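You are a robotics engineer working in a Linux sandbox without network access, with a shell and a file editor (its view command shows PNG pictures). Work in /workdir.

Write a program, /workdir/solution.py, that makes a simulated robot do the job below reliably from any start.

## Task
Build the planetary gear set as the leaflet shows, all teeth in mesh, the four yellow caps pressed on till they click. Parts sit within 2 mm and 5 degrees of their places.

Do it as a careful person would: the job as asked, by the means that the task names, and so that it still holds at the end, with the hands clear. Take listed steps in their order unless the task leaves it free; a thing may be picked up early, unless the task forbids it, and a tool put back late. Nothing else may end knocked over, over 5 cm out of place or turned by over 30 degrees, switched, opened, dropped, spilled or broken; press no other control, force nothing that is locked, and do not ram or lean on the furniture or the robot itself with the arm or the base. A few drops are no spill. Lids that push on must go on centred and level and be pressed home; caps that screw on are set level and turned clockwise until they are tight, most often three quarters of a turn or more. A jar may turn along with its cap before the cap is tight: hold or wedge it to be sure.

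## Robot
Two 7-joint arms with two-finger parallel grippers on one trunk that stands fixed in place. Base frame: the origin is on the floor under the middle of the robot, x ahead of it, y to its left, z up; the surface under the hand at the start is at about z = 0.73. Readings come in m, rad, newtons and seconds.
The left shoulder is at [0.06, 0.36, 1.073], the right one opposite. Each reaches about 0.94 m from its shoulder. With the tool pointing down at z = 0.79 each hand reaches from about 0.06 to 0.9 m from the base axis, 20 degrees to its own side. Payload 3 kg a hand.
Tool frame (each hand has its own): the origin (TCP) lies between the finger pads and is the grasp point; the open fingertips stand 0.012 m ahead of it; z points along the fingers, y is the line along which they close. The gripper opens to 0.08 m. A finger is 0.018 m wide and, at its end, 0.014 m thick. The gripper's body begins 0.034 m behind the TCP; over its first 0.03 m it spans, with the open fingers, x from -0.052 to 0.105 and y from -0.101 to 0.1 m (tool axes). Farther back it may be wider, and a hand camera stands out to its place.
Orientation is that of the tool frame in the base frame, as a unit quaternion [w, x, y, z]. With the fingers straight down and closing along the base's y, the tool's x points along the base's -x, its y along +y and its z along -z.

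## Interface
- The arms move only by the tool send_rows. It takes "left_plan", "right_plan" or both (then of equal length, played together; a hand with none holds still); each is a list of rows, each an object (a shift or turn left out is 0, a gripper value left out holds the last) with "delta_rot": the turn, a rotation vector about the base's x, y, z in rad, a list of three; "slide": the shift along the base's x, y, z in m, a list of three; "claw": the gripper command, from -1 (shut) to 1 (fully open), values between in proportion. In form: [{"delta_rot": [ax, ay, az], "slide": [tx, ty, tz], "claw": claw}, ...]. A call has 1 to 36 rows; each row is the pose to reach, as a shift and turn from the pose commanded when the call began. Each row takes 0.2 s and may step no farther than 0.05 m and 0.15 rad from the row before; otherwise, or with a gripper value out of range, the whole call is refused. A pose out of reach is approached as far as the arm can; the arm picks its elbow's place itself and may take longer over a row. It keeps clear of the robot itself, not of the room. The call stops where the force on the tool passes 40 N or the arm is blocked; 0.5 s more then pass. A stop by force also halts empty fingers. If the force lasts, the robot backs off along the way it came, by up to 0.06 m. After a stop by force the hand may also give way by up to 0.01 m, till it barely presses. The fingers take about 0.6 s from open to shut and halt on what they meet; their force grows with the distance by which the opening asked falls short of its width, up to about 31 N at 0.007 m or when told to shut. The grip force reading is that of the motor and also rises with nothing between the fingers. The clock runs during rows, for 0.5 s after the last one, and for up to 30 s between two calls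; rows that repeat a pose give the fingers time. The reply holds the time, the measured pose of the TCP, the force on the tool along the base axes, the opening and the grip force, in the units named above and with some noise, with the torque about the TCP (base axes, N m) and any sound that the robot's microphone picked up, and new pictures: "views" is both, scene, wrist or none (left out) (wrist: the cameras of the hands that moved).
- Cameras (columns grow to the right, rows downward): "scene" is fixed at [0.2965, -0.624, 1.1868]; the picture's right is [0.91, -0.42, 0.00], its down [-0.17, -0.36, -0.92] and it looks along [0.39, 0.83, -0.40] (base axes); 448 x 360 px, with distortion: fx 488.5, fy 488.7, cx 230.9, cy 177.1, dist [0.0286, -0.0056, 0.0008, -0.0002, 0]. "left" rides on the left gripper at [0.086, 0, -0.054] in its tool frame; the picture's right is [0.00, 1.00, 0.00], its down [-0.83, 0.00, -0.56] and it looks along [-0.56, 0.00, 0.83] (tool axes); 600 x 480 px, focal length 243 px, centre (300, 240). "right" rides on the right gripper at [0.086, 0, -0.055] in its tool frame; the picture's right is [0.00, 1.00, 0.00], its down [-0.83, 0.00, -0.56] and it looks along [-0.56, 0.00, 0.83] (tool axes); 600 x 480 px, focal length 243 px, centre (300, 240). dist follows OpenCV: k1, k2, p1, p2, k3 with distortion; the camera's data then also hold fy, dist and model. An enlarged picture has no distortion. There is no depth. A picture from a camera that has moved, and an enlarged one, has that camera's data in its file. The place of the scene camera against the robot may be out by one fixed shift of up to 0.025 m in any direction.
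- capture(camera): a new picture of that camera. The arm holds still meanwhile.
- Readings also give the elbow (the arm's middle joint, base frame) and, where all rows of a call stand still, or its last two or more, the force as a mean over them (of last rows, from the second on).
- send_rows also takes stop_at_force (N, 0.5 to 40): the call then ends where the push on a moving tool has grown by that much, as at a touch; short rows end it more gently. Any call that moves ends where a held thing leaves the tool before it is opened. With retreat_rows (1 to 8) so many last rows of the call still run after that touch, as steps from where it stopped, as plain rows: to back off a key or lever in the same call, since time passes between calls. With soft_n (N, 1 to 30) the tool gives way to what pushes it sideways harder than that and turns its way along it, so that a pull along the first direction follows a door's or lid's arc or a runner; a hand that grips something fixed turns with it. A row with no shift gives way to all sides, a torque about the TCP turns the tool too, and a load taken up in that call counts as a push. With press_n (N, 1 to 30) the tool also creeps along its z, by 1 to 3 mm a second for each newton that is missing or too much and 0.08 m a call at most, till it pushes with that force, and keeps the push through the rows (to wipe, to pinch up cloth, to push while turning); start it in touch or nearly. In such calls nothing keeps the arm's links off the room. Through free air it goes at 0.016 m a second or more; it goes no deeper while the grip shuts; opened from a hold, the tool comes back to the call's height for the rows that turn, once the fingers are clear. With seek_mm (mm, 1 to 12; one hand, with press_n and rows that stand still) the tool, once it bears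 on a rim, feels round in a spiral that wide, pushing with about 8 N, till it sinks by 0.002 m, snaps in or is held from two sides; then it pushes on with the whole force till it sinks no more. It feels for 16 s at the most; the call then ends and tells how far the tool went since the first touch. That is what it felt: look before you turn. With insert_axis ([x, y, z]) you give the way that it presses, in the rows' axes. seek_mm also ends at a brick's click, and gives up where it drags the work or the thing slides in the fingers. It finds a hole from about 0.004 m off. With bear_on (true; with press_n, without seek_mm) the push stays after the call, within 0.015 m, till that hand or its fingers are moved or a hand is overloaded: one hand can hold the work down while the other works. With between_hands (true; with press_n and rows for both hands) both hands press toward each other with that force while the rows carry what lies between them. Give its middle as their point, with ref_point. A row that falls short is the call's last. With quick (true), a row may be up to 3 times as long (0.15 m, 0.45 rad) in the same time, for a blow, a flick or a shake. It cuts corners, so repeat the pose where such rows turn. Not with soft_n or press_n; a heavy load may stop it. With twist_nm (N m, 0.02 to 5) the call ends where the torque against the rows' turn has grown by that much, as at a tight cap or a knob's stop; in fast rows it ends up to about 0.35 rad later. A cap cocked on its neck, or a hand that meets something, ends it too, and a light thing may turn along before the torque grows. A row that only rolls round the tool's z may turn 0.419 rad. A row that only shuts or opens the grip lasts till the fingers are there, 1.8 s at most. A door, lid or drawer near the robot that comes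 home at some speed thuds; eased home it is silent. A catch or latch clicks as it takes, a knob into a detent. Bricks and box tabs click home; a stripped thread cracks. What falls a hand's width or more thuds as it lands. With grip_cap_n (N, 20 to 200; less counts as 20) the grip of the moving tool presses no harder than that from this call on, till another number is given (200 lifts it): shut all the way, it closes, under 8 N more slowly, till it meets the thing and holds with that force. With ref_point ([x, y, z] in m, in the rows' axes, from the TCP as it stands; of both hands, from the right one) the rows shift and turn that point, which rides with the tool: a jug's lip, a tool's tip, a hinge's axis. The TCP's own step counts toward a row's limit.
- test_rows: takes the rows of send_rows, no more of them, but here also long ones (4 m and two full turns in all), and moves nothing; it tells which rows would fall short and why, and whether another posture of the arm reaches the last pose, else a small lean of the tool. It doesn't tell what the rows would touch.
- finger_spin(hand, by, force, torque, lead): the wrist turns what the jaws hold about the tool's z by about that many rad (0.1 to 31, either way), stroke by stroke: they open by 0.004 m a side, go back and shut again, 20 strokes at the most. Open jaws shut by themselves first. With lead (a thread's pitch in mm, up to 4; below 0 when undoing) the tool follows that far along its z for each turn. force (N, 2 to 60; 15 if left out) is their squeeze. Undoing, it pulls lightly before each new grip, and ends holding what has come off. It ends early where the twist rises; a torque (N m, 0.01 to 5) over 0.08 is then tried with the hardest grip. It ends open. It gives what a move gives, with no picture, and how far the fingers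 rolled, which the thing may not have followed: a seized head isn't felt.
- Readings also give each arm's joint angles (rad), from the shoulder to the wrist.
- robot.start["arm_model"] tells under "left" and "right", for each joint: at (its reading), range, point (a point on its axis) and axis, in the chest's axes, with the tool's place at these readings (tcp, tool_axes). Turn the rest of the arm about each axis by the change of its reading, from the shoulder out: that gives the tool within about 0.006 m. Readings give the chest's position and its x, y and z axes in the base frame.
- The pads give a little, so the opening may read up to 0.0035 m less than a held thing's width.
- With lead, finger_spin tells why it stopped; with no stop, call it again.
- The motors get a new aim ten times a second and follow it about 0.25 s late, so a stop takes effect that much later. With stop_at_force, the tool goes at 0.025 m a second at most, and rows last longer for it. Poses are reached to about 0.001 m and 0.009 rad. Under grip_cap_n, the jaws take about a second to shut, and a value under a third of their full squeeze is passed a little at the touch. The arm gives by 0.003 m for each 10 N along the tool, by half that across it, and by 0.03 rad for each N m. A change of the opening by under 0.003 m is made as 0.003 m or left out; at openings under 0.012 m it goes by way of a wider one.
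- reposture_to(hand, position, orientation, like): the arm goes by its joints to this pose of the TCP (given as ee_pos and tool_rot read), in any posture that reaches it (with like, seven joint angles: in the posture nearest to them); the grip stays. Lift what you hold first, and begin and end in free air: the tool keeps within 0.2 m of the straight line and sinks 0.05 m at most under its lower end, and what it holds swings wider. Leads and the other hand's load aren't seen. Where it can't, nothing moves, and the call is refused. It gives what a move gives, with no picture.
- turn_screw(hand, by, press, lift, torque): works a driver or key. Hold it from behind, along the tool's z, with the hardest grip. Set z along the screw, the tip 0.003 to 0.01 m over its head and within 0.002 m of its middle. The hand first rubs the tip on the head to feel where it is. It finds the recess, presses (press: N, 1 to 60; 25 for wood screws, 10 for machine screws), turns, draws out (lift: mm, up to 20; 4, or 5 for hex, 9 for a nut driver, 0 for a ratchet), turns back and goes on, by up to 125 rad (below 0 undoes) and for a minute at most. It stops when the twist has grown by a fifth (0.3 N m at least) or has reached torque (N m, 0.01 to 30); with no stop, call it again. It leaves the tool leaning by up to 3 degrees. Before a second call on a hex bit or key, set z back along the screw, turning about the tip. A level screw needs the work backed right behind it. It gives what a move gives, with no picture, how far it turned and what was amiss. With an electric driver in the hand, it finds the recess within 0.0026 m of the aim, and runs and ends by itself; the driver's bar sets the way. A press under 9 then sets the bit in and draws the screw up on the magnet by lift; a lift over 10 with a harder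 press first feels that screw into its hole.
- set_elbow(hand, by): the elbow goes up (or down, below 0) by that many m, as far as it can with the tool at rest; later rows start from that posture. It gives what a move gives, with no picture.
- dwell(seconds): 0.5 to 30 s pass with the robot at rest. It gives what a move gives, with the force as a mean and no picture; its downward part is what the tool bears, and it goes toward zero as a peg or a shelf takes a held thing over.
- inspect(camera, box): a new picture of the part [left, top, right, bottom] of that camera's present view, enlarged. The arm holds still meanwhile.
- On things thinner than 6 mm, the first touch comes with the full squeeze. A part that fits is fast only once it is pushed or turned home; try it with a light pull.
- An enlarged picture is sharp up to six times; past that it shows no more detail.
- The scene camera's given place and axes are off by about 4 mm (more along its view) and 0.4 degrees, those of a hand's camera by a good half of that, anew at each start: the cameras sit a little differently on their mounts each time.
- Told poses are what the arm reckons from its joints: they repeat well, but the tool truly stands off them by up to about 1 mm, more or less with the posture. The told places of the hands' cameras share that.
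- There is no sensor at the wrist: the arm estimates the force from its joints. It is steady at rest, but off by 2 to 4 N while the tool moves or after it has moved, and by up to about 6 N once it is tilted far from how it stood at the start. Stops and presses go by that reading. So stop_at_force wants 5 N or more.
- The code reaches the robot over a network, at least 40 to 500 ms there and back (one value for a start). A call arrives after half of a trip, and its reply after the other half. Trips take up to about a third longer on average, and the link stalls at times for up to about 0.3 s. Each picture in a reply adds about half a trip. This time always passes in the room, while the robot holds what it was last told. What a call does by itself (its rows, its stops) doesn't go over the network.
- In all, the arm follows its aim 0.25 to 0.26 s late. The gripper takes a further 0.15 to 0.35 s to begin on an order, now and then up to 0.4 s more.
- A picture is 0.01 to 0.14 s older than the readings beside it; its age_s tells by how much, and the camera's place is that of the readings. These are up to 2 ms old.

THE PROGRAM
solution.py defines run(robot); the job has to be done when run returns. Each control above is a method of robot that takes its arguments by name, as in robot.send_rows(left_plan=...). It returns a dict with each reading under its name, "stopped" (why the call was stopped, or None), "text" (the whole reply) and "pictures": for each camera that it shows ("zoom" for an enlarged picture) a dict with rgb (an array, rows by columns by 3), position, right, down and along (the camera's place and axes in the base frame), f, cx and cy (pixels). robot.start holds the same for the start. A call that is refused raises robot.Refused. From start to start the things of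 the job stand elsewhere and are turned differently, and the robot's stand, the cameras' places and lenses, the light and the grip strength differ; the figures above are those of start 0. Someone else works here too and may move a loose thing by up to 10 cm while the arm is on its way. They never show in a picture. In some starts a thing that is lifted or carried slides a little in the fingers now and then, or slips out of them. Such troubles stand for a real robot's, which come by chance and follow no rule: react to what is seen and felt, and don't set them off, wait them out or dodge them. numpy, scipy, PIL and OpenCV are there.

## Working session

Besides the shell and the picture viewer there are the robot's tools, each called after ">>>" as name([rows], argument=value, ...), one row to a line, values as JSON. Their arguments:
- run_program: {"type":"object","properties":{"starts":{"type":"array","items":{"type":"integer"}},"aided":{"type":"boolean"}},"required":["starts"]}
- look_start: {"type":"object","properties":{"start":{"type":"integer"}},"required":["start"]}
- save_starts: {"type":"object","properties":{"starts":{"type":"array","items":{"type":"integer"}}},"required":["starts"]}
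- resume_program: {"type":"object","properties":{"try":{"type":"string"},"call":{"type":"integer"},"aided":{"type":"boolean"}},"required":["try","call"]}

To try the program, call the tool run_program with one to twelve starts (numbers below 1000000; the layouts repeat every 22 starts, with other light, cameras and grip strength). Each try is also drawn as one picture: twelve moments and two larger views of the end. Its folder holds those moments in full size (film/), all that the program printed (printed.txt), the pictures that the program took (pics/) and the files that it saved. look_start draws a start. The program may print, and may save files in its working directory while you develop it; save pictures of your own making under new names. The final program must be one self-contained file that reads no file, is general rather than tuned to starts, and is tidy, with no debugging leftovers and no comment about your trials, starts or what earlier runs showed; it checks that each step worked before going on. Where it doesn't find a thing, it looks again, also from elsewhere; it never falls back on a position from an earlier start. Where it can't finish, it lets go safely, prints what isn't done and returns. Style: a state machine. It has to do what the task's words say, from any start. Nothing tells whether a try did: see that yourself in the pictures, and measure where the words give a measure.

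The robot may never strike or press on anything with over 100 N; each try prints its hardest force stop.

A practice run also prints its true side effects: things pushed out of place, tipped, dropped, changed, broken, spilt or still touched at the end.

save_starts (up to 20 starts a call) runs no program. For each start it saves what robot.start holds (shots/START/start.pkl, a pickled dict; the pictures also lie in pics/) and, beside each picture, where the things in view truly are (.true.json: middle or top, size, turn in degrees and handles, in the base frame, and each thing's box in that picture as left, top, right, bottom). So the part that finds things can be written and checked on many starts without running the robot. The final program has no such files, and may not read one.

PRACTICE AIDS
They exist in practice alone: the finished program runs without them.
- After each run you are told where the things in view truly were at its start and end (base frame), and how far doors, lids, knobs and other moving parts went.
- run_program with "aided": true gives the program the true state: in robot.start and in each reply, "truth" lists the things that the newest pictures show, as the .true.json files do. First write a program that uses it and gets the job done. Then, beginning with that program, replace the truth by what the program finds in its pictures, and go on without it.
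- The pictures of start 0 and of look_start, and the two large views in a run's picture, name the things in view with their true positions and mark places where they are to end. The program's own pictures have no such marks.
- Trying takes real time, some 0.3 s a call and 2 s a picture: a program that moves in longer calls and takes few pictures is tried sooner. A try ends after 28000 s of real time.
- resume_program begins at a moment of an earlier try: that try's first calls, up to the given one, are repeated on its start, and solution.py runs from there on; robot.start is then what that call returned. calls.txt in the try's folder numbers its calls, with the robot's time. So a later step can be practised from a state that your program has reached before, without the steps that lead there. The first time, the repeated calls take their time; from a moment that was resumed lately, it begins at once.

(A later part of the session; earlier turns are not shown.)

```bash
cd /workdir; cat src/20_shape.py src/25_parts.py src/30_view.py src/35_fit.py
```

```text
# ---------------------------------------------------------------- shapes of the parts

class Shape:
    """Edges and solid of a part. It is built in mm, z along its axis from its foot, and kept in m."""

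    SPACING = 1.6

    def __init__(self):
        self.edge = np.zeros((0, 4, 3))   # point, tangent and the normals of the two faces that meet
        self.fine = np.zeros(0, bool)     # edges that depend on the turn about the axis
        self.tubes = np.zeros((0, 6))     # the solid: x, y, z0, z1, inner and outer radius
        self.walls = np.zeros((0, 5))     # round walls that give an outline: x, y, z0, z1, radius
        self.flats = np.zeros((0, 3))     # points on faces that belong to no tube

    def add_edges(self, points, tangents, n1, n2, fine):
        rows = np.stack(np.broadcast_arrays(np.asarray(points) * MM, unit(tangents), unit(n1), unit(n2)), axis=1)
        self.edge = np.concatenate([self.edge, rows])
        self.fine = np.concatenate([self.fine, np.full(len(rows), fine)])

    def line(self, a, b, n1, n2, count=None):
        a, b = np.array(a, float), np.array(b, float)
        count = count or max(1, round(np.linalg.norm(b - a) / self.SPACING))
        self.add_edges(a + np.outer((np.arange(count) + 0.5) / count, b - a), b - a, n1, n2, True)

    def lathe(self, profile, at=(0, 0), count=40, arc=(0, 2 * np.pi), fine=False):
        """A circle for each inner corner of a (radius, z) profile that has the solid to its left."""
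        profile = np.array(profile, float)
        step = unit(np.diff(profile, axis=0))
        angle = arc[0] + (np.arange(count) + 0.5) / count * (arc[1] - arc[0])
        out = np.column_stack([np.cos(angle), np.sin(angle), 0 * angle])
        for (r, z), a, b in zip(profile[1:-1], step[:-1], step[1:]):
            self.add_edges(out * r + [at[0], at[1], z], np.cross(UP, out),
                           out * a[1] - UP * a[0], out * b[1] - UP * b[0], fine)

    def tube(self, z0, z1, inner, outer, at=(0, 0), wall=True):
        self.tubes = np.vstack([self.tubes, np.array([*at, z0, z1, inner, outer]) * MM])
        if wall:
            self.walls = np.vstack([self.walls, np.array([*at, z0, z1, outer]) * MM])

    def teeth(self, count, root, tip, z0, z1, widths, roof):
        """Teeth with roof-shaped ends; widths are the half widths at the root, the middle and the tip."""
        radii = (root, (root + tip) / 2, tip)
        for angle in np.arange(count) * 2 * np.pi / count:
            e, s = heading(angle), heading(angle + np.pi / 2)
            out = e * np.sign(tip - root)
            for side in (s, -s):
                flank = [e * r + side * w for r, w in zip(radii, widths)]
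                for a, b in zip(flank[:-1], flank[1:]):
                    self.line(a + UP * (z1 - roof), b + UP * (z1 - roof), side, side + UP, 1)
                self.line(flank[2] + UP * (z0 + roof), flank[2] + UP * (z1 - roof), out, side + 0.6 * out, 3)
            self.line(e * root + UP * z1, e * tip + UP * z1, UP + s, UP - s, 2)
            middle = e * (0.6 * root + 0.4 * tip)
            self.tube(z0 + roof / 2, z1 - roof / 2, 0, 1.25 * widths[0], middle[:2], wall=False)

    def join(self, other, at, fine):
        """Adds another shape at an offset (in m), with or without its fine edges."""
        edge = other.edge[fine | ~other.fine]
        edge[:, 0] += at
        self.edge = np.concatenate([self.edge, edge])
        self.fine = np.concatenate([self.fine, np.zeros(len(edge), bool)])
        self.tubes = np.vstack([self.tubes, other.tubes + [*at, at[2], 0, 0]])
        self.walls = np.vstack([self.walls, other.walls + [*at, at[2], 0]])

    def surface(self):
        """Points about a millimetre apart all over the solid."""
        points = [self.flats]
        for x, y, z0, z1, inner, outer in self.tubes:
            ends = [(r, z) for r in span(inner, outer, MM) for z in (z0, z1)]
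            for r, z in ends + [(outer, z) for z in span(z0, z1, MM)]:
                angle = np.linspace(0, 2 * np.pi, 4 + int(2 * np.pi * r / MM))
                points.append(np.column_stack([x + r * np.cos(angle), y + r * np.sin(angle), z + 0 * angle]))
        return np.concatenate(points)

    def hides(self, points, eye):
        """Which of the points are hidden from the eye by the solid; all in the shape's frame."""
        x, y, z0, z1, inner, outer = self.tubes.T
        margin = 0.25 * MM
        ray = eye - points
        dz = np.where(np.abs(ray[:, 2:]) < 1e-9, 1e-9, ray[:, 2:])
        ta, tb = (z0 + margin - points[:, 2:]) / dz, (z1 - margin - points[:, 2:]) / dz
        lo, hi = np.maximum(np.minimum(ta, tb), 0), np.minimum(np.maximum(ta, tb), 1)
        ox, oy = points[:, :1] - x, points[:, 1:2] - y
        a = ray[:, :1] ** 2 + ray[:, 1:2] ** 2 + 1e-12
        b, c = ox * ray[:, :1] + oy * ray[:, 1:2], ox ** 2 + oy ** 2

        def radius2(t):
            return (a * t + 2 * b) * t + c

        near = radius2(np.minimum(np.maximum(-b / a, lo), hi))
        far = np.maximum(radius2(lo), radius2(hi))
        return ((lo < hi) & (near < (outer - margin) ** 2) & (far > (inner + margin) ** 2)).any(axis=1)

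    def seen_edges(self, eye, fine=True, every=1):
        """Points and tangents of the edges and outlines that show from the eye (the shape's frame)."""
        edge = (self.edge if fine else self.edge[~self.fine])[::every]
        ray = unit(eye - edge[:, 0])
        facing = np.einsum('nkj,nj->nk', edge[:, 2:], ray).max(axis=1) > 0.05
        points, tangents = [edge[facing, 0]], [edge[facing, 1]]
        for x, y, z0, z1, r in self.walls:
            distance = np.hypot(eye[0] - x, eye[1] - y)
            if distance > 1.05 * r:
                count = max(1, round((z1 - z0) / (0.6 * every * self.SPACING * MM)))
                z = z0 + (np.arange(count) + 0.5) / count * (z1 - z0)
                for side in (-1, 1):
                    angle = np.arctan2(eye[1] - y, eye[0] - x) + side * np.arccos(r / distance)
                    points.append(np.outer(z, UP) + heading(angle) * r + [x, y, 0])
                    tangents.append(np.tile(UP, (count, 1)))
        points, tangents = np.concatenate(points), np.concatenate(tangents)
        keep = ~self.hides(points, eye) & (np.abs(np.sum(tangents * unit(eye - points), axis=1)) < 0.96)
        return points[keep], tangents[keep]


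def bored_profile(outside, bore, bevel):
    """A closed profile: the outside from foot to top, then down a bevelled bore."""
    height = outside[-1][1]
    inside = [(bore + bevel, height), (bore, height - bevel), (bore, bevel), (bore + bevel, 0)]
    return inside[-1:] + outside + inside + outside[:1]


def disc_profile(radius, z0, z1, bevel=0.42):
    return [(radius - bevel, z0), (radius, z0 + bevel), (radius, z1 - bevel), (radius - bevel, z1)]


def hub_profile(radius, z0, z1, bevel=0.42):
    return [(radius, z0), (radius, z1 - bevel), (radius - bevel, z1)]


def thrust_shape():
    s = Shape()
    s.lathe(bored_profile(disc_profile(13, 0, 4), 6.15, 0.65))
    s.tube(0, 4, 6.15, 13)
    return s


def bearing_shape():
    s = Shape()
    s.lathe(bored_profile(disc_profile(15.95, 0, 10), 6.15, 0.65))
    s.lathe([(15, 10), (13.45, 10), (13.05, 9.6), (8.95, 9.6), (8.55, 10), (7, 10)])
    s.lathe([(7, 0), (8.55, 0), (8.95, 0.4), (13.05, 0.4), (13.45, 0), (15, 0)])
    s.tube(0, 10, 6.15, 15.95)
    return s


def sun_shape():
    s = Shape()
    s.lathe(bored_profile(disc_profile(13.75, 0, 14) + hub_profile(11, 14, 31), 6.15, 0.65))
    s.tube(0, 14, 6.15, 13.75, wall=False)
    s.tube(13.4, 31, 6.15, 11)
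    s.teeth(16, 13.75, 17.6, 0, 14, (1.6, 1.3, 0.55), 1.9)
    return s


def bush_shape():
    s = Shape()
    s.lathe(bored_profile(disc_profile(9.52, 0, 4.1) + hub_profile(6.22, 4.1, 18.55), 4.12, 0.45), count=30)
    s.tube(0, 4.1, 4.12, 9.52)
    s.tube(3.5, 18.55, 4.12, 6.22)
    return s


def planet_shape():
    s = Shape()
    s.lathe(bored_profile(disc_profile(11.75, 0, 14), 6.3, 0.8))
    s.tube(0, 14, 6.3, 11.75, wall=False)
    s.teeth(14, 11.75, 15.6, 0, 14, (1.5, 1.35, 0.55), 1.8)
    return s


def ring_shape():
    s = Shape()
    s.lathe([(46.7, 0), (52, 0), (52, 16.7), (52, 29.4), (51.65, 29.75), (48.5, 29.75), (48.15, 29.4),
             (48.15, 16.3), (46.7, 16.3), (46.7, 0)], count=90)
    s.tube(0, 16.3, 46.7, 52)
    s.tube(15.7, 29.75, 48.15, 52)
    s.teeth(44, 46.7, 42.5, 0, 18, (1.8, 1.2, 0.7), 1.7)
    return s


def plate_shape():
    s = Shape()
    s.lathe([(16.5, 0), (16.5, 15), (11.9, 15), (11.3, 14.4), (11.3, 0), (16.5, 0)])
    s.tube(0, 15, 11.3, 16.5)
    for angle in np.arange(4) * np.pi / 2:
        e, side = heading(angle), heading(angle + np.pi / 2)
        s.lathe([(8.5, 4.8), (4.35, 4.8), (4.35, 0), (8.5, 0)], 30 * e[:2], 16, fine=True)
        s.lathe([(0, 0), (8.5, 0), (8.5, 4.8), (0, 4.8)], 30 * e[:2], 14,
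                (angle - np.pi / 2, angle + np.pi / 2), fine=True)
        s.tube(0, 4.8, 4.35, 8.5, 30 * e[:2], wall=False)
        s.tube(0, 4.8, 0, 8.5, 19 * e[:2], wall=False)
        for n in (side, -side):
            s.line(14 * e + 8.5 * n + 4.8 * UP, 30 * e + 8.5 * n + 4.8 * UP, UP, n)
            s.line(14 * e + 8.5 * n, 30 * e + 8.5 * n, -UP, n)
    return s


def cap_shape():
    s = Shape()
    s.lathe([(4.12, 8), (4.12, 0.63), (4.75, 0), (7.15, 0), (7.5, 0.35), (7.5, 8.25), (7.5, 11), (6.3, 13), (0, 13)],
            count=30)
    s.tube(0, 11, 4.12, 7.5)
    s.tube(8, 13, 0, 6.3, wall=False)
    return s


def carrier_shape():
    s = Shape()
    s.lathe([(54.85, 24), (54.85, 31.5), (54.35, 32), (0, 32)], count=100)
    s.tube(24, 32, 0, 54.85)
    pins = [((0, 0), 6, 80, 1.5, 2.25)] + [(30 * heading(k * np.pi / 2)[:2], 3.95, 63, 1, 1.5) for k in range(4)]
    for k, (at, r, top, inset, drop) in enumerate(pins):
        s.lathe([(9, 32), (r, 32), (r, top - drop), (r - inset, top), (0, top)], at, 20, fine=k > 0)
        s.tube(31.4, top - drop, 0, r, at)
        s.tube(top - drop - 1, top, 0, r - inset, at, wall=False)
    corners = np.array([(74.7, 64.7, 15.4), (-74.7, 64.7, 15.4), (-74.7, -64.7, 15.4), (74.7, -64.7, 15.4)])
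    for a, b in zip(corners, np.roll(corners, -1, axis=0)):
        s.line(a, b, UP, np.cross(b - a, UP), 30)
    s.flats = lattice(span(-75, 75, 1), span(-65, 65, 1), [15.4]) * MM
    return s


# ---------------------------------------------------------------- pictures

class View:
    """A picture with the true place of its camera, and the strength of the edges in it."""

    def __init__(self, rgb, f, centre, told, correction, table_chroma=None):
        self.rgb, self.f, self.centre = rgb, f, np.array(centre, float)
        self.told, self.camera = told, told @ correction
        self.table_chroma, self.labels, self.gradients = table_chroma, None, {}
        self.tool = self.gap = None   # the hand that carried the camera

    def project(self, points):
        local = self.camera.local(points)
        return self.f * local[..., :2] / np.maximum(local[..., 2:], 1e-4) + self.centre

    def rays(self, pixels):
        flat = (np.asarray(pixels, float) - self.centre) / self.f
        return unit(np.concatenate([flat, np.ones_like(flat[..., :1])], axis=-1)) @ self.camera.R.T

    def on_level(self, pixels, z):
        rays = self.rays(pixels)
        return self.camera.p + rays * ((z - self.camera.p[2]) / np.minimum(rays[..., 2:], -1e-3))

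    def inside(self, pixels, border=2):
        height, width = self.rgb.shape[:2]
        return ((pixels > border) & (pixels < [width - 1 - border, height - 1 - border])).all(axis=-1)

    def scale(self, point):
        """Pixels to the metre at a point."""
        return self.f / self.camera.local(point)[2]

    def gradient(self, blur):
        """Colour gradients along x and y, in units of the picture's grain."""
        if blur not in self.gradients:
            image = cv2.GaussianBlur(np.sqrt(self.rgb.astype(np.float32) + 20), (0, 0), blur)
            gx, gy = cv2.Sobel(image, -1, 1, 0), cv2.Sobel(image, -1, 0, 1)
            grain = max(float(np.median(np.sqrt((gx ** 2 + gy ** 2).sum(axis=2))[::3, ::3])), 0.12)
            self.gradients[blur] = gx / grain, gy / grain
        return self.gradients[blur]

    def nearest_edges(self, pixels, normals, reach):
        """For each pixel the offset along its normal to the most likely edge, and that edge's worth (0 to 1)."""
        blur = 1.0 if reach < 4 else 1.5
        farthest = int(np.ceil(2 * reach)) + 2
        offsets = np.arange(-farthest, farthest + 1, dtype=np.float32)
        along = normals[:, ::-1] * [1, -1]
        gx = gy = 0
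        for side in (-2.0, 0.0, 2.0):
            grid = ((pixels + side * along)[:, None] + offsets[:, None] * normals[:, None]).astype(np.float32)
            x, y = (cv2.remap(g, grid, None, cv2.INTER_LINEAR) / 3 for g in self.gradient(blur))
            gx, gy = gx + x, gy + y
        nx, ny = normals[:, :1, None], normals[:, 1:, None]
        across = np.linalg.norm(gx * nx + gy * ny, axis=2)
        strength = np.maximum(across - 1.5 * np.linalg.norm(gx * ny - gy * nx, axis=2) - 0.5, 0)
        left, middle, right = across[:, :-2], across[:, 1:-1], across[:, 2:]
        peak = (middle >= left) & (middle > right)
        worth = peak * strength[:, 1:-1] / (strength[:, 1:-1] + 2.5)
        place = offsets[1:-1] + peak * 0.5 * (right - left) / np.maximum(2 * middle - left - right, 1e-6)
        best = np.argmax(worth * np.exp(-0.5 * (place / reach) ** 2), axis=1)
        rows = np.arange(len(best))
        return place[rows, best], worth[rows, best]


class Matches:
    """The visible edge points of a placed shape, matched to the edges of one view."""

    def __init__(self, view, shape, pose, reach, hidden=None, fine=True, every=1):
        local, tangents = shape.seen_edges(pose.local(view.camera.p), fine, every)
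        points = pose(local)
        pixels = view.project(points)
        keep = view.inside(pixels)
        if hidden is not None:
            keep &= ~hidden(points, view)
        self.points, self.pixels = points[keep], pixels[keep]
        along = unit(view.project(self.points + tangents[keep] @ pose.R.T * 1e-4) - self.pixels)
        self.normals = along[:, ::-1] * [1, -1]
        self.offset = self.worth = np.zeros(0)
        if keep.any():
            self.offset, self.worth = view.nearest_edges(self.pixels, self.normals, reach)
        self.weight = self.worth * np.exp(-0.5 * (self.offset / reach) ** 2)
        seen = view.camera.local(self.points)
        depth = seen[:, 2:]
        slope = np.hstack([self.normals, -np.sum(self.normals * seen[:, :2], axis=1, keepdims=True) / depth])
        self.slope = (slope * view.f / depth) @ view.camera.R.T   # pixels along the normal for a shift of the point

    def jacobian(self, pivot):
        return np.hstack([self.slope, np.cross(self.points - pivot, self.slope)])


# ---------------------------------------------------------------- fitting shapes to pictures

def solve_step(jacobian, matches, stiffness):
    weight = np.concatenate([m.weight for m in matches])
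    offset = np.concatenate([m.offset for m in matches])
    return np.linalg.solve(jacobian.T @ (jacobian * weight[:, None]) + np.diag(np.square(stiffness)),
                           jacobian.T @ (weight * offset))


def refine(views, kind, pose, reach=1.0 * MM, hidden=None, level=False, fine=True, every=1, final=1.5):
    """Draws a pose that is about `reach` off onto the edges of the views. Returns it and its matches."""
    pixels = max(reach * views[0].scale(kind.middle(pose)), final)
    steps = np.geomspace(pixels, final, 2 + int(2.5 * np.log(pixels / final)))
    for pixels in (*steps, final):
        matches = [Matches(v, kind.shape, pose, pixels, hidden, fine, every) for v in views]
        pivot = kind.middle(pose)
        stiffness = pixels * np.array([150, 150, 150, 1e6 if level else 6, 1e6 if level else 6, 6])
        step = solve_step(np.vstack([m.jacobian(pivot) for m in matches]), matches, stiffness)
        pose = pose.turned(step[3:], pivot).shifted(step[:3])
    return pose, matches


def quality(matches):
    """The mean support that the pictures give the visible edges: about 0.6 for a good fit."""
    weight = np.concatenate([m.weight for m in matches])
    return float(weight.sum() / max(len(weight), 30))


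def evidence(matches):
    """Support beyond chance, summed over the edges, so that a pose that explains more wins."""
    return float(sum((m.weight - 0.25).sum() for m in matches))


def best_phase(views, kind, pose, hidden=None):
    """The pose turned about its axis so that teeth or arms lie on the pictured ones."""
    tries = [pose.turned(pose.axis * kind.period * k / 6, pose.p) for k in range(6)]
    reach = max(1.5, kind.period / 14 * kind.radius * views[0].scale(kind.middle(pose)))
    return max(tries, key=lambda t: evidence([Matches(v, kind.shape, t, reach, hidden) for v in views]))


def refine_around(view, kind, pose, hidden, level=False):
    """Like refine for a pose that may be some mm off: it starts from places all round, farther if need be."""
    final = max(2, 0.5 * MM * view.scale(kind.middle(pose)))
    best = []
    for spread in (2.5 * MM, 4.5 * MM, 1.2 * MM):
        shifts = [view.camera.R @ heading(k * np.pi / 3 + len(best) / 2) * spread for k in range(6)]
        fits = [refine([view], kind, pose.shifted(shift), 1.5 * MM, hidden, level, every=3, final=final)
                for shift in [0] + shifts]
        best.append(refine([view], kind, max(fits, key=lambda fit: evidence(fit[1]))[0], 0.7 * MM, hidden, level))
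        if quality(best[-1][1]) > 0.8 * kind.clarity:
            break
    return max(best, key=lambda fit: evidence(fit[1]))


class EdgeSearch:
    """Slides shapes over one view, redrawn as a camera aimed straight at the sought place would see it."""

    BINS = 8

    def __init__(self, view, near, size, slack, taken):
        self.near = np.array(near, float)
        ahead = self.near - view.camera.p
        self.pixel = max(0.3 * MM, size / 70)
        self.margin = int(slack / self.pixel)
        half = int(1.25 * size / self.pixel) + self.margin
        R = turn(turn_between(view.camera.axis, unit(ahead))) @ view.camera.R
        self.face = View(None, np.linalg.norm(ahead) / self.pixel, (half, half), Pose(view.camera.p, R), Pose())
        grid = np.dstack(np.meshgrid(np.arange(2 * half + 1), np.arange(2 * half + 1)))
        source = view.project(view.camera.p + self.face.rays(grid))
        smooth = cv2.GaussianBlur(view.rgb, (0, 0), max(0.4 * self.pixel * view.scale(self.near), 0.3))
        self.face.rgb = cv2.remap(smooth, source.astype(np.float32), None, cv2.INTER_LINEAR,
                                  borderMode=cv2.BORDER_REPLICATE)
        gx, gy = self.face.gradient(0.6)
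        maps = []
        for angle in np.arange(self.BINS) * np.pi / self.BINS:
            c, s = np.float32(np.cos(angle)), np.float32(np.sin(angle))
            strength = np.maximum(np.linalg.norm(gx * c + gy * s, axis=2) - np.linalg.norm(gx * s - gy * c, axis=2), 0)
            worth = strength / (strength + 5) * view.inside(source)
            maps.append(cv2.GaussianBlur(worth, (0, 0), 1.0) - 0.6 * cv2.GaussianBlur(worth, (0, 0), 5.0) - 0.03)
        self.windows = np.lib.stride_tricks.sliding_window_view(
            np.array(maps, np.float32), (2 * self.margin + 1,) * 2, axis=(1, 2))
        self.free = np.ones(self.windows.shape[-2:], np.uint8)
        for point in taken:
            centre = self.face.project(point) - half + self.margin
            cv2.circle(self.free, np.clip(centre, -999, 999).astype(int).tolist(), int(0.4 * size / self.pixel), 0, -1)

    def slide(self, kind, R, fine):
        """The best score of the part in this attitude, and its pose there."""
        pose = kind.with_middle(self.near, R)
        local, tangents = kind.shape.seen_edges(pose.local(self.face.camera.p), fine, 2)
        pixels = self.face.project(pose(local))
        along = self.face.project(pose(local + 1e-4 * tangents)) - pixels
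        bins = np.round(np.arctan2(along[:, 0], -along[:, 1]) / np.pi * self.BINS).astype(int) % self.BINS
        x, y = np.clip(np.round(pixels).astype(int) - self.margin, 0, self.windows.shape[1] - 1).T
        scores = self.free * self.windows[bins, y, x].sum(axis=0) / np.sqrt(len(bins) + 1)
        row, column = np.unravel_index(np.argmax(scores), scores.shape)
        pixel = self.face.centre + [column - self.margin, row - self.margin]
        return scores[row, column], kind.with_middle(self.face.on_level(pixel, self.near[2]), R)


def attitudes(kind, spacing):
    """Attitudes that cover the directions in which the part's axis may point."""
    for tilt in np.linspace(0, kind.max_tilt, 1 + round(kind.max_tilt / spacing)):
        count = max(1, round(2 * np.pi * np.sin(tilt) / spacing))
        for angle in np.arange(count) * 2 * np.pi / count:
            yield turn(heading(angle) * tilt)


def distinct(found, count):
    """The best few of some scored poses that differ from each other."""
    poses = []
    for _, pose in sorted(found, key=lambda f: -f[0]):
        if all(pose.axis @ other.axis < np.cos(rad(4)) or np.linalg.norm(pose.p - other.p) > 3 * MM
               for other in poses):
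            poses.append(pose)
        if len(poses) == count:
            break
    return poses


def search_part(view, kind, near, slack, hidden, taken=(), possible=lambda pose: True):
    """The pose of a part whose middle is within `slack` of a point, however it lies, and its matches.

    The search passes over the points that are taken, and prefers the poses that are possible."""
    search = EdgeSearch(view, near, kind.size, slack, taken)
    spins = [turn(UP * kind.period * k / kind.phases) for k in range(kind.phases)]
    fine = kind.phases > 1

    def worth(fit):
        return possible(fit[0]), evidence(fit[1])

    def best_fits(poses):
        fits = [refine([view], kind, pose, 3.5 * search.pixel, hidden, fine=fine, every=2, final=2.0) for pose in poses]
        poses = [pose for pose, _ in sorted(fits, key=worth)[-3:]]
        if kind.period:
            poses = [best_phase([view], kind, pose, hidden) for pose in poses]
        return [refine([view], kind, pose, 2 * search.pixel, hidden) for pose in poses]

    found = [search.slide(kind, R @ spin, fine) for R in attitudes(kind, rad(11)) for spin in spins]
    upright = distinct(found[:len(spins)], 1)
    nudges = [turn(heading(k * np.pi / 3) * rad(5)) for k in range(6)]
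    found += [search.slide(kind, nudge @ pose.R, fine) for pose in distinct(found, 6) for nudge in nudges]
    fits = best_fits(upright + distinct(found, 8))
    if kind.max_tilt > np.pi / 2:
        fits += best_fits([kind.end_for_end(max(fits, key=worth)[0])])
    return max(fits, key=worth)


def fit_carrier_and_mount(views, pose, correction):
    """The carrier's place on the table, the error of the camera's told place, and the least support in any view."""
    for pixels in (16, 16, 12, 12, 8, 8, 5, 5, 3, 2, 1.5, 1.2, 1.2):
        matches, rows = [], []
        for view in views:
            view.camera = view.told @ correction
            m = Matches(view, CARRIER.shape, pose, pixels, every=2 if pixels > 2 else 1)
            of_camera = -m.jacobian(view.camera.p).reshape(-1, 2, 3) @ view.camera.R
            rows.append(np.hstack([m.jacobian(pose.p)[:, [0, 1, 5]], of_camera.reshape(-1, 6)]))
            matches.append(m)
        step = solve_step(np.vstack(rows), matches, pixels * np.array([100, 100, 10, 200, 200, 200, 250, 250, 250]))
        pose = pose.turned(UP * step[2], pose.p).shifted([step[0], step[1], 0])
        correction = correction @ Pose(step[3:6], turn(step[6:]))
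    return pose, correction, min(quality([Matches(view, CARRIER.shape, pose, 3)]) for view in views)
```

```bash
cd /workdir; cat src/40_chart.py
```

```text
# ---------------------------------------------------------------- the bench seen from above

COLOURS = {   # log(red / green) and log(blue / green), less those of the table top, and their spreads
    'table': (0.0, 0.0, 0.04, 0.05), 'wood': (0.33, -0.26, 0.05, 0.08), 'brass': (0.42, -0.75, 0.08, 0.18),
    'yellow': (0.32, -1.3, 0.08, 0.3), 'copper': (0.65, -0.48, 0.15, 0.2), 'red': (1.15, -0.1, 0.25, 0.15),
    'grey': (0.15, 0.06, 0.06, 0.1), 'blue': (-0.3, 0.4, 0.2, 0.15), 'other': (0.0, 0.0, 3.0, 3.0)}
LABEL = {name: index for index, name in enumerate(('unseen', *COLOURS, 'known'))}
CORNER, CELLS = np.array([0.1, -0.8]), (1050, 1750)   # all maps have rows along x and 1 mm cells


def cell_of(points):
    index = np.rint((points[..., :2] - CORNER) / MM).astype(np.int32)
    return np.clip(index[..., 0], 0, CELLS[0] - 1), np.clip(index[..., 1], 0, CELLS[1] - 1)


def place_of(row, column, z):
    return np.array([*(CORNER + np.array([row, column]) * MM), z])


def disc(radius):
    return cv2.getStructuringElement(cv2.MORPH_ELLIPSE, (2 * round(radius / MM) + 1,) * 2)


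def opened(mask, width):
    """The mask without all that is narrower than the width."""
    kernel = np.ones((round(width / MM) // 2 * 2 + 1,) * 2, np.uint8)
    return cv2.morphologyEx(mask.astype(np.uint8), cv2.MORPH_OPEN, kernel) > 0


def borders(mask):
    return cv2.findContours(mask.astype(np.uint8), cv2.RETR_EXTERNAL, cv2.CHAIN_APPROX_SIMPLE)[0]


def chroma(rgb):
    light = np.log(cv2.GaussianBlur(rgb.astype(np.float32), (0, 0), 0.8) + 6)
    return light[..., ::2] - light[..., 1:2]


def table_chroma(views):
    """The greenest of the colours that fill much of the pictures: what this camera makes of the table top."""
    pixels = np.concatenate([chroma(view.rgb)[::6, ::6].reshape(-1, 2) for view in views])
    modes = []
    for centre in pixels[::len(pixels) // 60]:
        for _ in range(4):
            near = np.abs(pixels - centre).max(axis=1) < 0.05
            centre = pixels[near].mean(axis=0)
        modes.append((near.mean(), centre))
    most = max(share for share, _ in modes)
    return min((centre for share, centre in modes if share > 0.3 * most), key=lambda centre: centre[0])


def colour_labels(view, known=()):
    """The colour of each pixel, with the known things (each given by points on it) blotted out."""
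    model = np.array(list(COLOURS.values()), np.float32)
    if view.labels is None:
        apart = ((chroma(view.rgb) - view.table_chroma)[..., None, :] - model[:, :2]) / model[:, 2:]
        view.labels = 1 + np.argmin((apart ** 2).sum(axis=-1) + 2 * np.log(model[:, 2:].prod(axis=1)), axis=-1)
    labels = view.labels.astype(np.uint8)
    for points in known:
        points = points[view.camera.local(points)[:, 2] > 30 * MM]
        if len(points):
            hull = cv2.convexHull(view.project(points).astype(np.int32))
            cv2.fillConvexPoly(labels, hull, LABEL['known'])
            cv2.polylines(labels, [hull], True, LABEL['known'], 2 + round(5 * MM * view.scale(points.mean(axis=0))))
    return labels


def from_above(view, image, z):
    """An image of the view's size, laid out on the map as if all of it lay at the height z."""
    K = np.array([[view.f, 0, view.centre[0]], [0, view.f, view.centre[1]], [0, 0, 1]])
    plane = np.column_stack([[0, MM, 0], [MM, 0, 0], place_of(0, 0, z) - view.camera.p])
    return cv2.warpPerspective(image, K @ view.camera.R.T @ plane, CELLS[::-1],
                               flags=cv2.INTER_NEAREST | cv2.WARP_INVERSE_MAP)


def chart(views, z, known=()):
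    """The map of colours, each cell taken from the view that looks at it most closely and steeply."""
    labels, best = np.zeros(CELLS, np.uint8), np.zeros(CELLS, np.float32)
    for view in views:
        height, width = view.rgb.shape[:2]
        steepness = -view.rays(np.dstack(np.meshgrid(np.arange(width), np.arange(height))))[..., 2]
        worth = from_above(view, (view.f * steepness ** 3 / (view.camera.p[2] - z)).astype(np.float32), z)
        better = worth > best
        best[better] = worth[better]
        labels[better] = from_above(view, colour_labels(view, known), z)[better]
    return labels


def carrier_guesses(views):
    """Rough poses of the carrier from the blue of its base, which its disc may cut into pieces; the likeliest first."""
    blue = opened(chart(views, TABLE + 12 * MM) == LABEL['blue'], 7 * MM)
    cells, boxes, found = np.argwhere(blue), set(), []
    for gap in (15, 50, 90):
        _, groups = cv2.connectedComponents(cv2.dilate(blue.astype(np.uint8), np.ones((gap, gap), np.uint8)))
        boxes |= {cv2.minAreaRect(cells[groups[blue] == group]) for group in np.unique(groups[blue])}
    for (row, column), sides, angle in boxes:
        if 60 < min(sides) and 110 < max(sides) < 220:
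            pose = Pose(place_of(row, column, TABLE), turn(UP * rad(angle)))
            found.append((pose.p[0] + np.abs(np.sort(sides) - [132, 152]).sum() * MM, pose))
    return [pose for _, pose in sorted(found, key=lambda guess: guess[0])]


def coloured_spots(view, kind, known, region):
    """Places in the region that have the colour and about the size of the kind, each with a score up to 1."""
    z = TABLE + 6 * MM + kind.height / 2
    labels = from_above(view, colour_labels(view, known), z)
    column, row, width, height = cv2.boundingRect(labels)
    window = np.s_[row:row + height, column:column + width]
    mask = ((labels == LABEL[kind.colour]) & region)[window].astype(np.float32)
    radius = 0.7 * kind.radius if kind is PLATE else kind.radius
    r = np.hypot(*np.meshgrid(*[span(-radius - 12 * MM, radius + 12 * MM, MM)] * 2))
    body = (r < radius) & (r > (radius - 8 * MM if kind is RING else 0))
    rim = (r > radius + 5 * MM) & (r < radius + 12 * MM)
    score = cv2.filter2D(mask, -1, (body / body.sum() - rim / rim.sum()).astype(np.float32),
                         borderType=cv2.BORDER_CONSTANT)
    whole = cv2.erode((labels > 0).astype(np.uint8), np.ones((31, 31), np.uint8))[window] > 0
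    peaks = whole & (score > 0.3) & (score == cv2.dilate(score, np.ones((21, 21), np.uint8)))
    return [(float(score[i, j]), place_of(row + i, column + j, z)) for i, j in np.argwhere(peaks)]


class Relief:
    """A map of heights that tells how far things stay clear and what is hidden."""

    def __init__(self, heights):
        self.heights = cv2.morphologyEx(heights, cv2.MORPH_CLOSE, np.ones((3, 3), np.uint8))
        self.widened = {0: self.heights}

    def over(self, points, margin=0):
        """Height of the points over all that lies within the margin of them; below 0, edges don't count."""
        if margin not in self.widened:
            self.widened[margin] = (cv2.dilate if margin > 0 else cv2.erode)(self.heights, disc(abs(margin)))
        return points[..., 2] - self.widened[margin][cell_of(points)]

    def clearance(self, p, R, points, margin):
        """For each of many placements (origins p, axes R) of some points, the least height over the relief."""
        least = [self.over(p[i:i + 400, None] + points @ R[i:i + 400].transpose(0, 2, 1), margin).min(axis=1)
                 for i in range(0, len(p), 400)]
        return np.concatenate(least + [np.zeros(0)])

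    def landing(self, eye, point, height):
        """Where the middle of a thing of this height is, if it rests on the relief and is seen toward the point."""
        ray = point + np.outer(span(-0.08, 0.01, MM), unit(point - eye))
        return ray[np.argmax(np.append(self.over(ray[:-1]) < height / 2, True))]

    def floors(self, point, radius):
        """The lowest and the highest level near a point on which a part may rest."""
        levels = -self.over(lattice(*[span(-radius, radius, 2 * MM)] * 2, [0]) + [*point[:2], 0])
        return np.minimum(np.percentile(levels, [2, 98]), TABLE + 63 * MM)

    def hides(self, points, view):
        ray = points + unit(view.camera.p - points) * span(2 * MM, 70 * MM, 2 * MM)[:, None, None]
        return (self.over(ray) < -1.5 * MM).any(axis=0)


class Bench:
    """All that is known of the bench: what is fixed on it, the carrier with its parts, and the loose parts."""

    LEAFLET_SLOPE = 2.0
    CABLE_HEIGHT = 12 * MM

    def __init__(self):
        self.ground = np.full(CELLS, TABLE, np.float32)   # table, boards, leaflet and walls
        self.top = np.ones(CELLS, bool)                   # where the table top is
        self.bare = np.zeros(CELLS, bool)                 # where it was seen with nothing on it
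        self.clutter = np.zeros(CELLS, bool)              # cables and whatever else is no known part
        self.carrier = None
        self.seats = []                                   # (kind, pin) of the parts that are in place
        self.loose = []
        self.posts = []                                   # where the thrust ring's stand is
        self.mesh = 0j                                    # its angle is the phase of the gears' teeth

    def seat(self, kind, pin, phase=None):
        """The pose of a part that is in place; a gear is turned so that it meshes with the others."""
        phase = np.angle(self.mesh) if phase is None else phase
        spin = {SUN: phase / 16, PLANET: (pin or 0) * np.pi / 2 - (np.pi + phase) / 14, RING: -phase / 44}.get(kind, 0)
        return self.carrier.pose @ Pose(seat_place(kind, pin), turn(UP * spin))

    def note_teeth(self, view, hidden):
        """Adds what a picture shows of the seated gears' teeth to what is known of their phase."""
        phases = np.arange(16) * np.pi / 8
        reach = max(1.5, 0.3 * MM * view.scale(self.carrier.middle))
        for kind, pin in self.seats:
            if kind in (SUN, PLANET):
                scores = [evidence([Matches(view, kind.shape, self.seat(kind, pin, phase), reach, hidden)])
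                          for phase in phases]
                self.mesh += np.clip(max(scores) - np.median(scores) - 2, 0, 8) * np.exp(1j * phases[np.argmax(scores)])

    def seated(self):
        return [Part(kind, self.seat(kind, pin)) for kind, pin in self.seats]

    def parts(self):
        return [self.carrier] * bool(self.carrier) + self.seated() + self.loose

    def outlines(self):
        return [part.outline for part in self.parts()]

    def next_seat(self):
        """The kind of part that the leaflet wants next, and its pin (None for the middle)."""
        pins = sorted(range(4), key=lambda pin: -self.seat(BUSH, pin).p[0])
        steps = [(kind, pin) for kind in LEAFLET_ORDER for pin in (pins if kind.count > 1 else [None])]
        return next((step for step in steps if step not in self.seats), (None, None))

    def missing(self):
        """The kinds of which not all parts are known, the largest first."""
        kinds = [part.kind for part in self.parts()]
        return sorted((kind for kind in LEAFLET_ORDER if kinds.count(kind) < kind.count), key=lambda kind: -kind.size)

    def add_loose(self, part):
        """Notes a part, if one was found, and with the thrust ring the stand that it waits on."""
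        if part is None:
            return
        self.loose.append(part)
        if part.kind is THRUST and not self.posts and abs(part.pose.p[2] - BOARD - THRUST_STAND) < 3 * MM:
            grid = lattice(span(-11, 11, 1), span(-11, 11, 1), [0]) * MM
            r = np.linalg.norm(grid, axis=1)
            self.posts = [part.pose.p + grid[r < 11 * MM], part.pose.p + grid[r < 5 * MM] + UP * THRUST.height]

    def map_fixtures(self, views):
        """Finds the boards, and takes all that is bulky and ends the table top for the slanted leaflet or a wall."""
        boards = np.zeros(CELLS, np.uint8)
        for border in borders(opened(chart(views, BOARD, self.outlines()) == LABEL['wood'], 15 * MM)):
            if cv2.contourArea(border) > 130 ** 2:
                cv2.fillConvexPoly(boards, np.rint(cv2.boxPoints(cv2.minAreaRect(border))).astype(np.int32), 1)
        labels = chart(views, TABLE, self.outlines())
        bare = cv2.medianBlur((labels == LABEL['table']).astype(np.uint8), 5) > 0
        bulky = opened(~(bare | (labels == LABEL['known']) | (boards > 0)), 50 * MM)
        _, regions = cv2.connectedComponents((~bulky).astype(np.uint8))
        top = opened(regions == regions[cell_of(self.carrier.pose.p)], 50 * MM)
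        behind = np.cumsum(~top & (np.cumsum(top, axis=0) > 0), axis=0) > 0
        rise = behind * (8 * MM + self.LEAFLET_SLOPE * MM * np.cumsum(behind, axis=0))
        self.top = top & ~behind
        self.bare = self.top & bare
        self.ground = (TABLE + np.where(top.any(axis=0), rise, 2.0)).astype(np.float32)
        self.ground[self.top & (boards > 0)] = BOARD

    def sides(self, margin):
        """The least and the greatest y that keep this far from the table's sides."""
        columns = CORNER[1] + MM * np.flatnonzero(self.top[cell_of(self.carrier.pose.p)[0]])
        return columns[0] + margin, columns[-1] - margin

    def map_clutter(self, views):
        labels = chart(views, TABLE + 4 * MM, self.outlines())
        strange = opened(~np.isin(labels, [LABEL[name] for name in ('table', 'wood', 'known')]), 5 * MM)
        self.clutter = np.where(labels > 0, strange, self.clutter) & self.top

    def spots(self, views, kind):
        """Places where an unknown part of the kind may lie, the likeliest first."""
        region = cv2.erode(self.top.astype(np.uint8), np.ones((11, 11), np.uint8)) > 0
        known = [part.outline for part in self.parts() if part in self.loose or part.kind.colour == kind.colour]
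        if kind.colour == 'grey':
            known.append(self.carrier.pose(CARRIER.surface[CARRIER.surface[:, 2] > 20 * MM][::10]))
        relief = self.relief(clutter=False)
        off_boards = cv2.distanceTransform((self.ground != np.float32(BOARD)).astype(np.uint8), cv2.DIST_L2, 5) * MM
        found = [(score - 2 * min(off_boards[cell_of(point)], 0.15), relief.landing(view.camera.p, point, kind.height))
                 for view in views for score, point in coloured_spots(view, kind, known, region)]
        points = []
        for _, point in sorted(found, key=lambda spot: -spot[0]):
            if all(np.linalg.norm((point - other)[:2]) > max(kind.radius, 14 * MM) for other in points):
                points.append(point)
        return points

    def relief(self, *without, clutter=True):
        heights = self.ground.copy()
        if clutter:
            heights[self.clutter] += self.CABLE_HEIGHT
        points = [part.pose(part.kind.surface) for part in self.parts() if part not in without] + self.posts
        points = np.concatenate(points + [np.zeros((1, 3))]).astype(np.float32)
        np.maximum.at(heights, cell_of(points), points[:, 2])
        return Relief(heights)

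    def free_spot(self):
        """A bare place in front of the carrier, where either hand can put a part down."""
        bare = self.bare & ~self.clutter & (self.relief().heights < TABLE + MM)
        room = cv2.distanceTransform(bare.astype(np.uint8), cv2.DIST_L2, 5)[::5, ::5] * MM
        places = CORNER + np.dstack(np.indices(room.shape)) * 5 * MM
        away = np.linalg.norm(places - [0.45, self.carrier.pose.p[1] / 2], axis=2)
        return np.append(places.reshape(-1, 2)[np.argmax(np.minimum(room, 0.1) - 0.2 * away)], TABLE)
```

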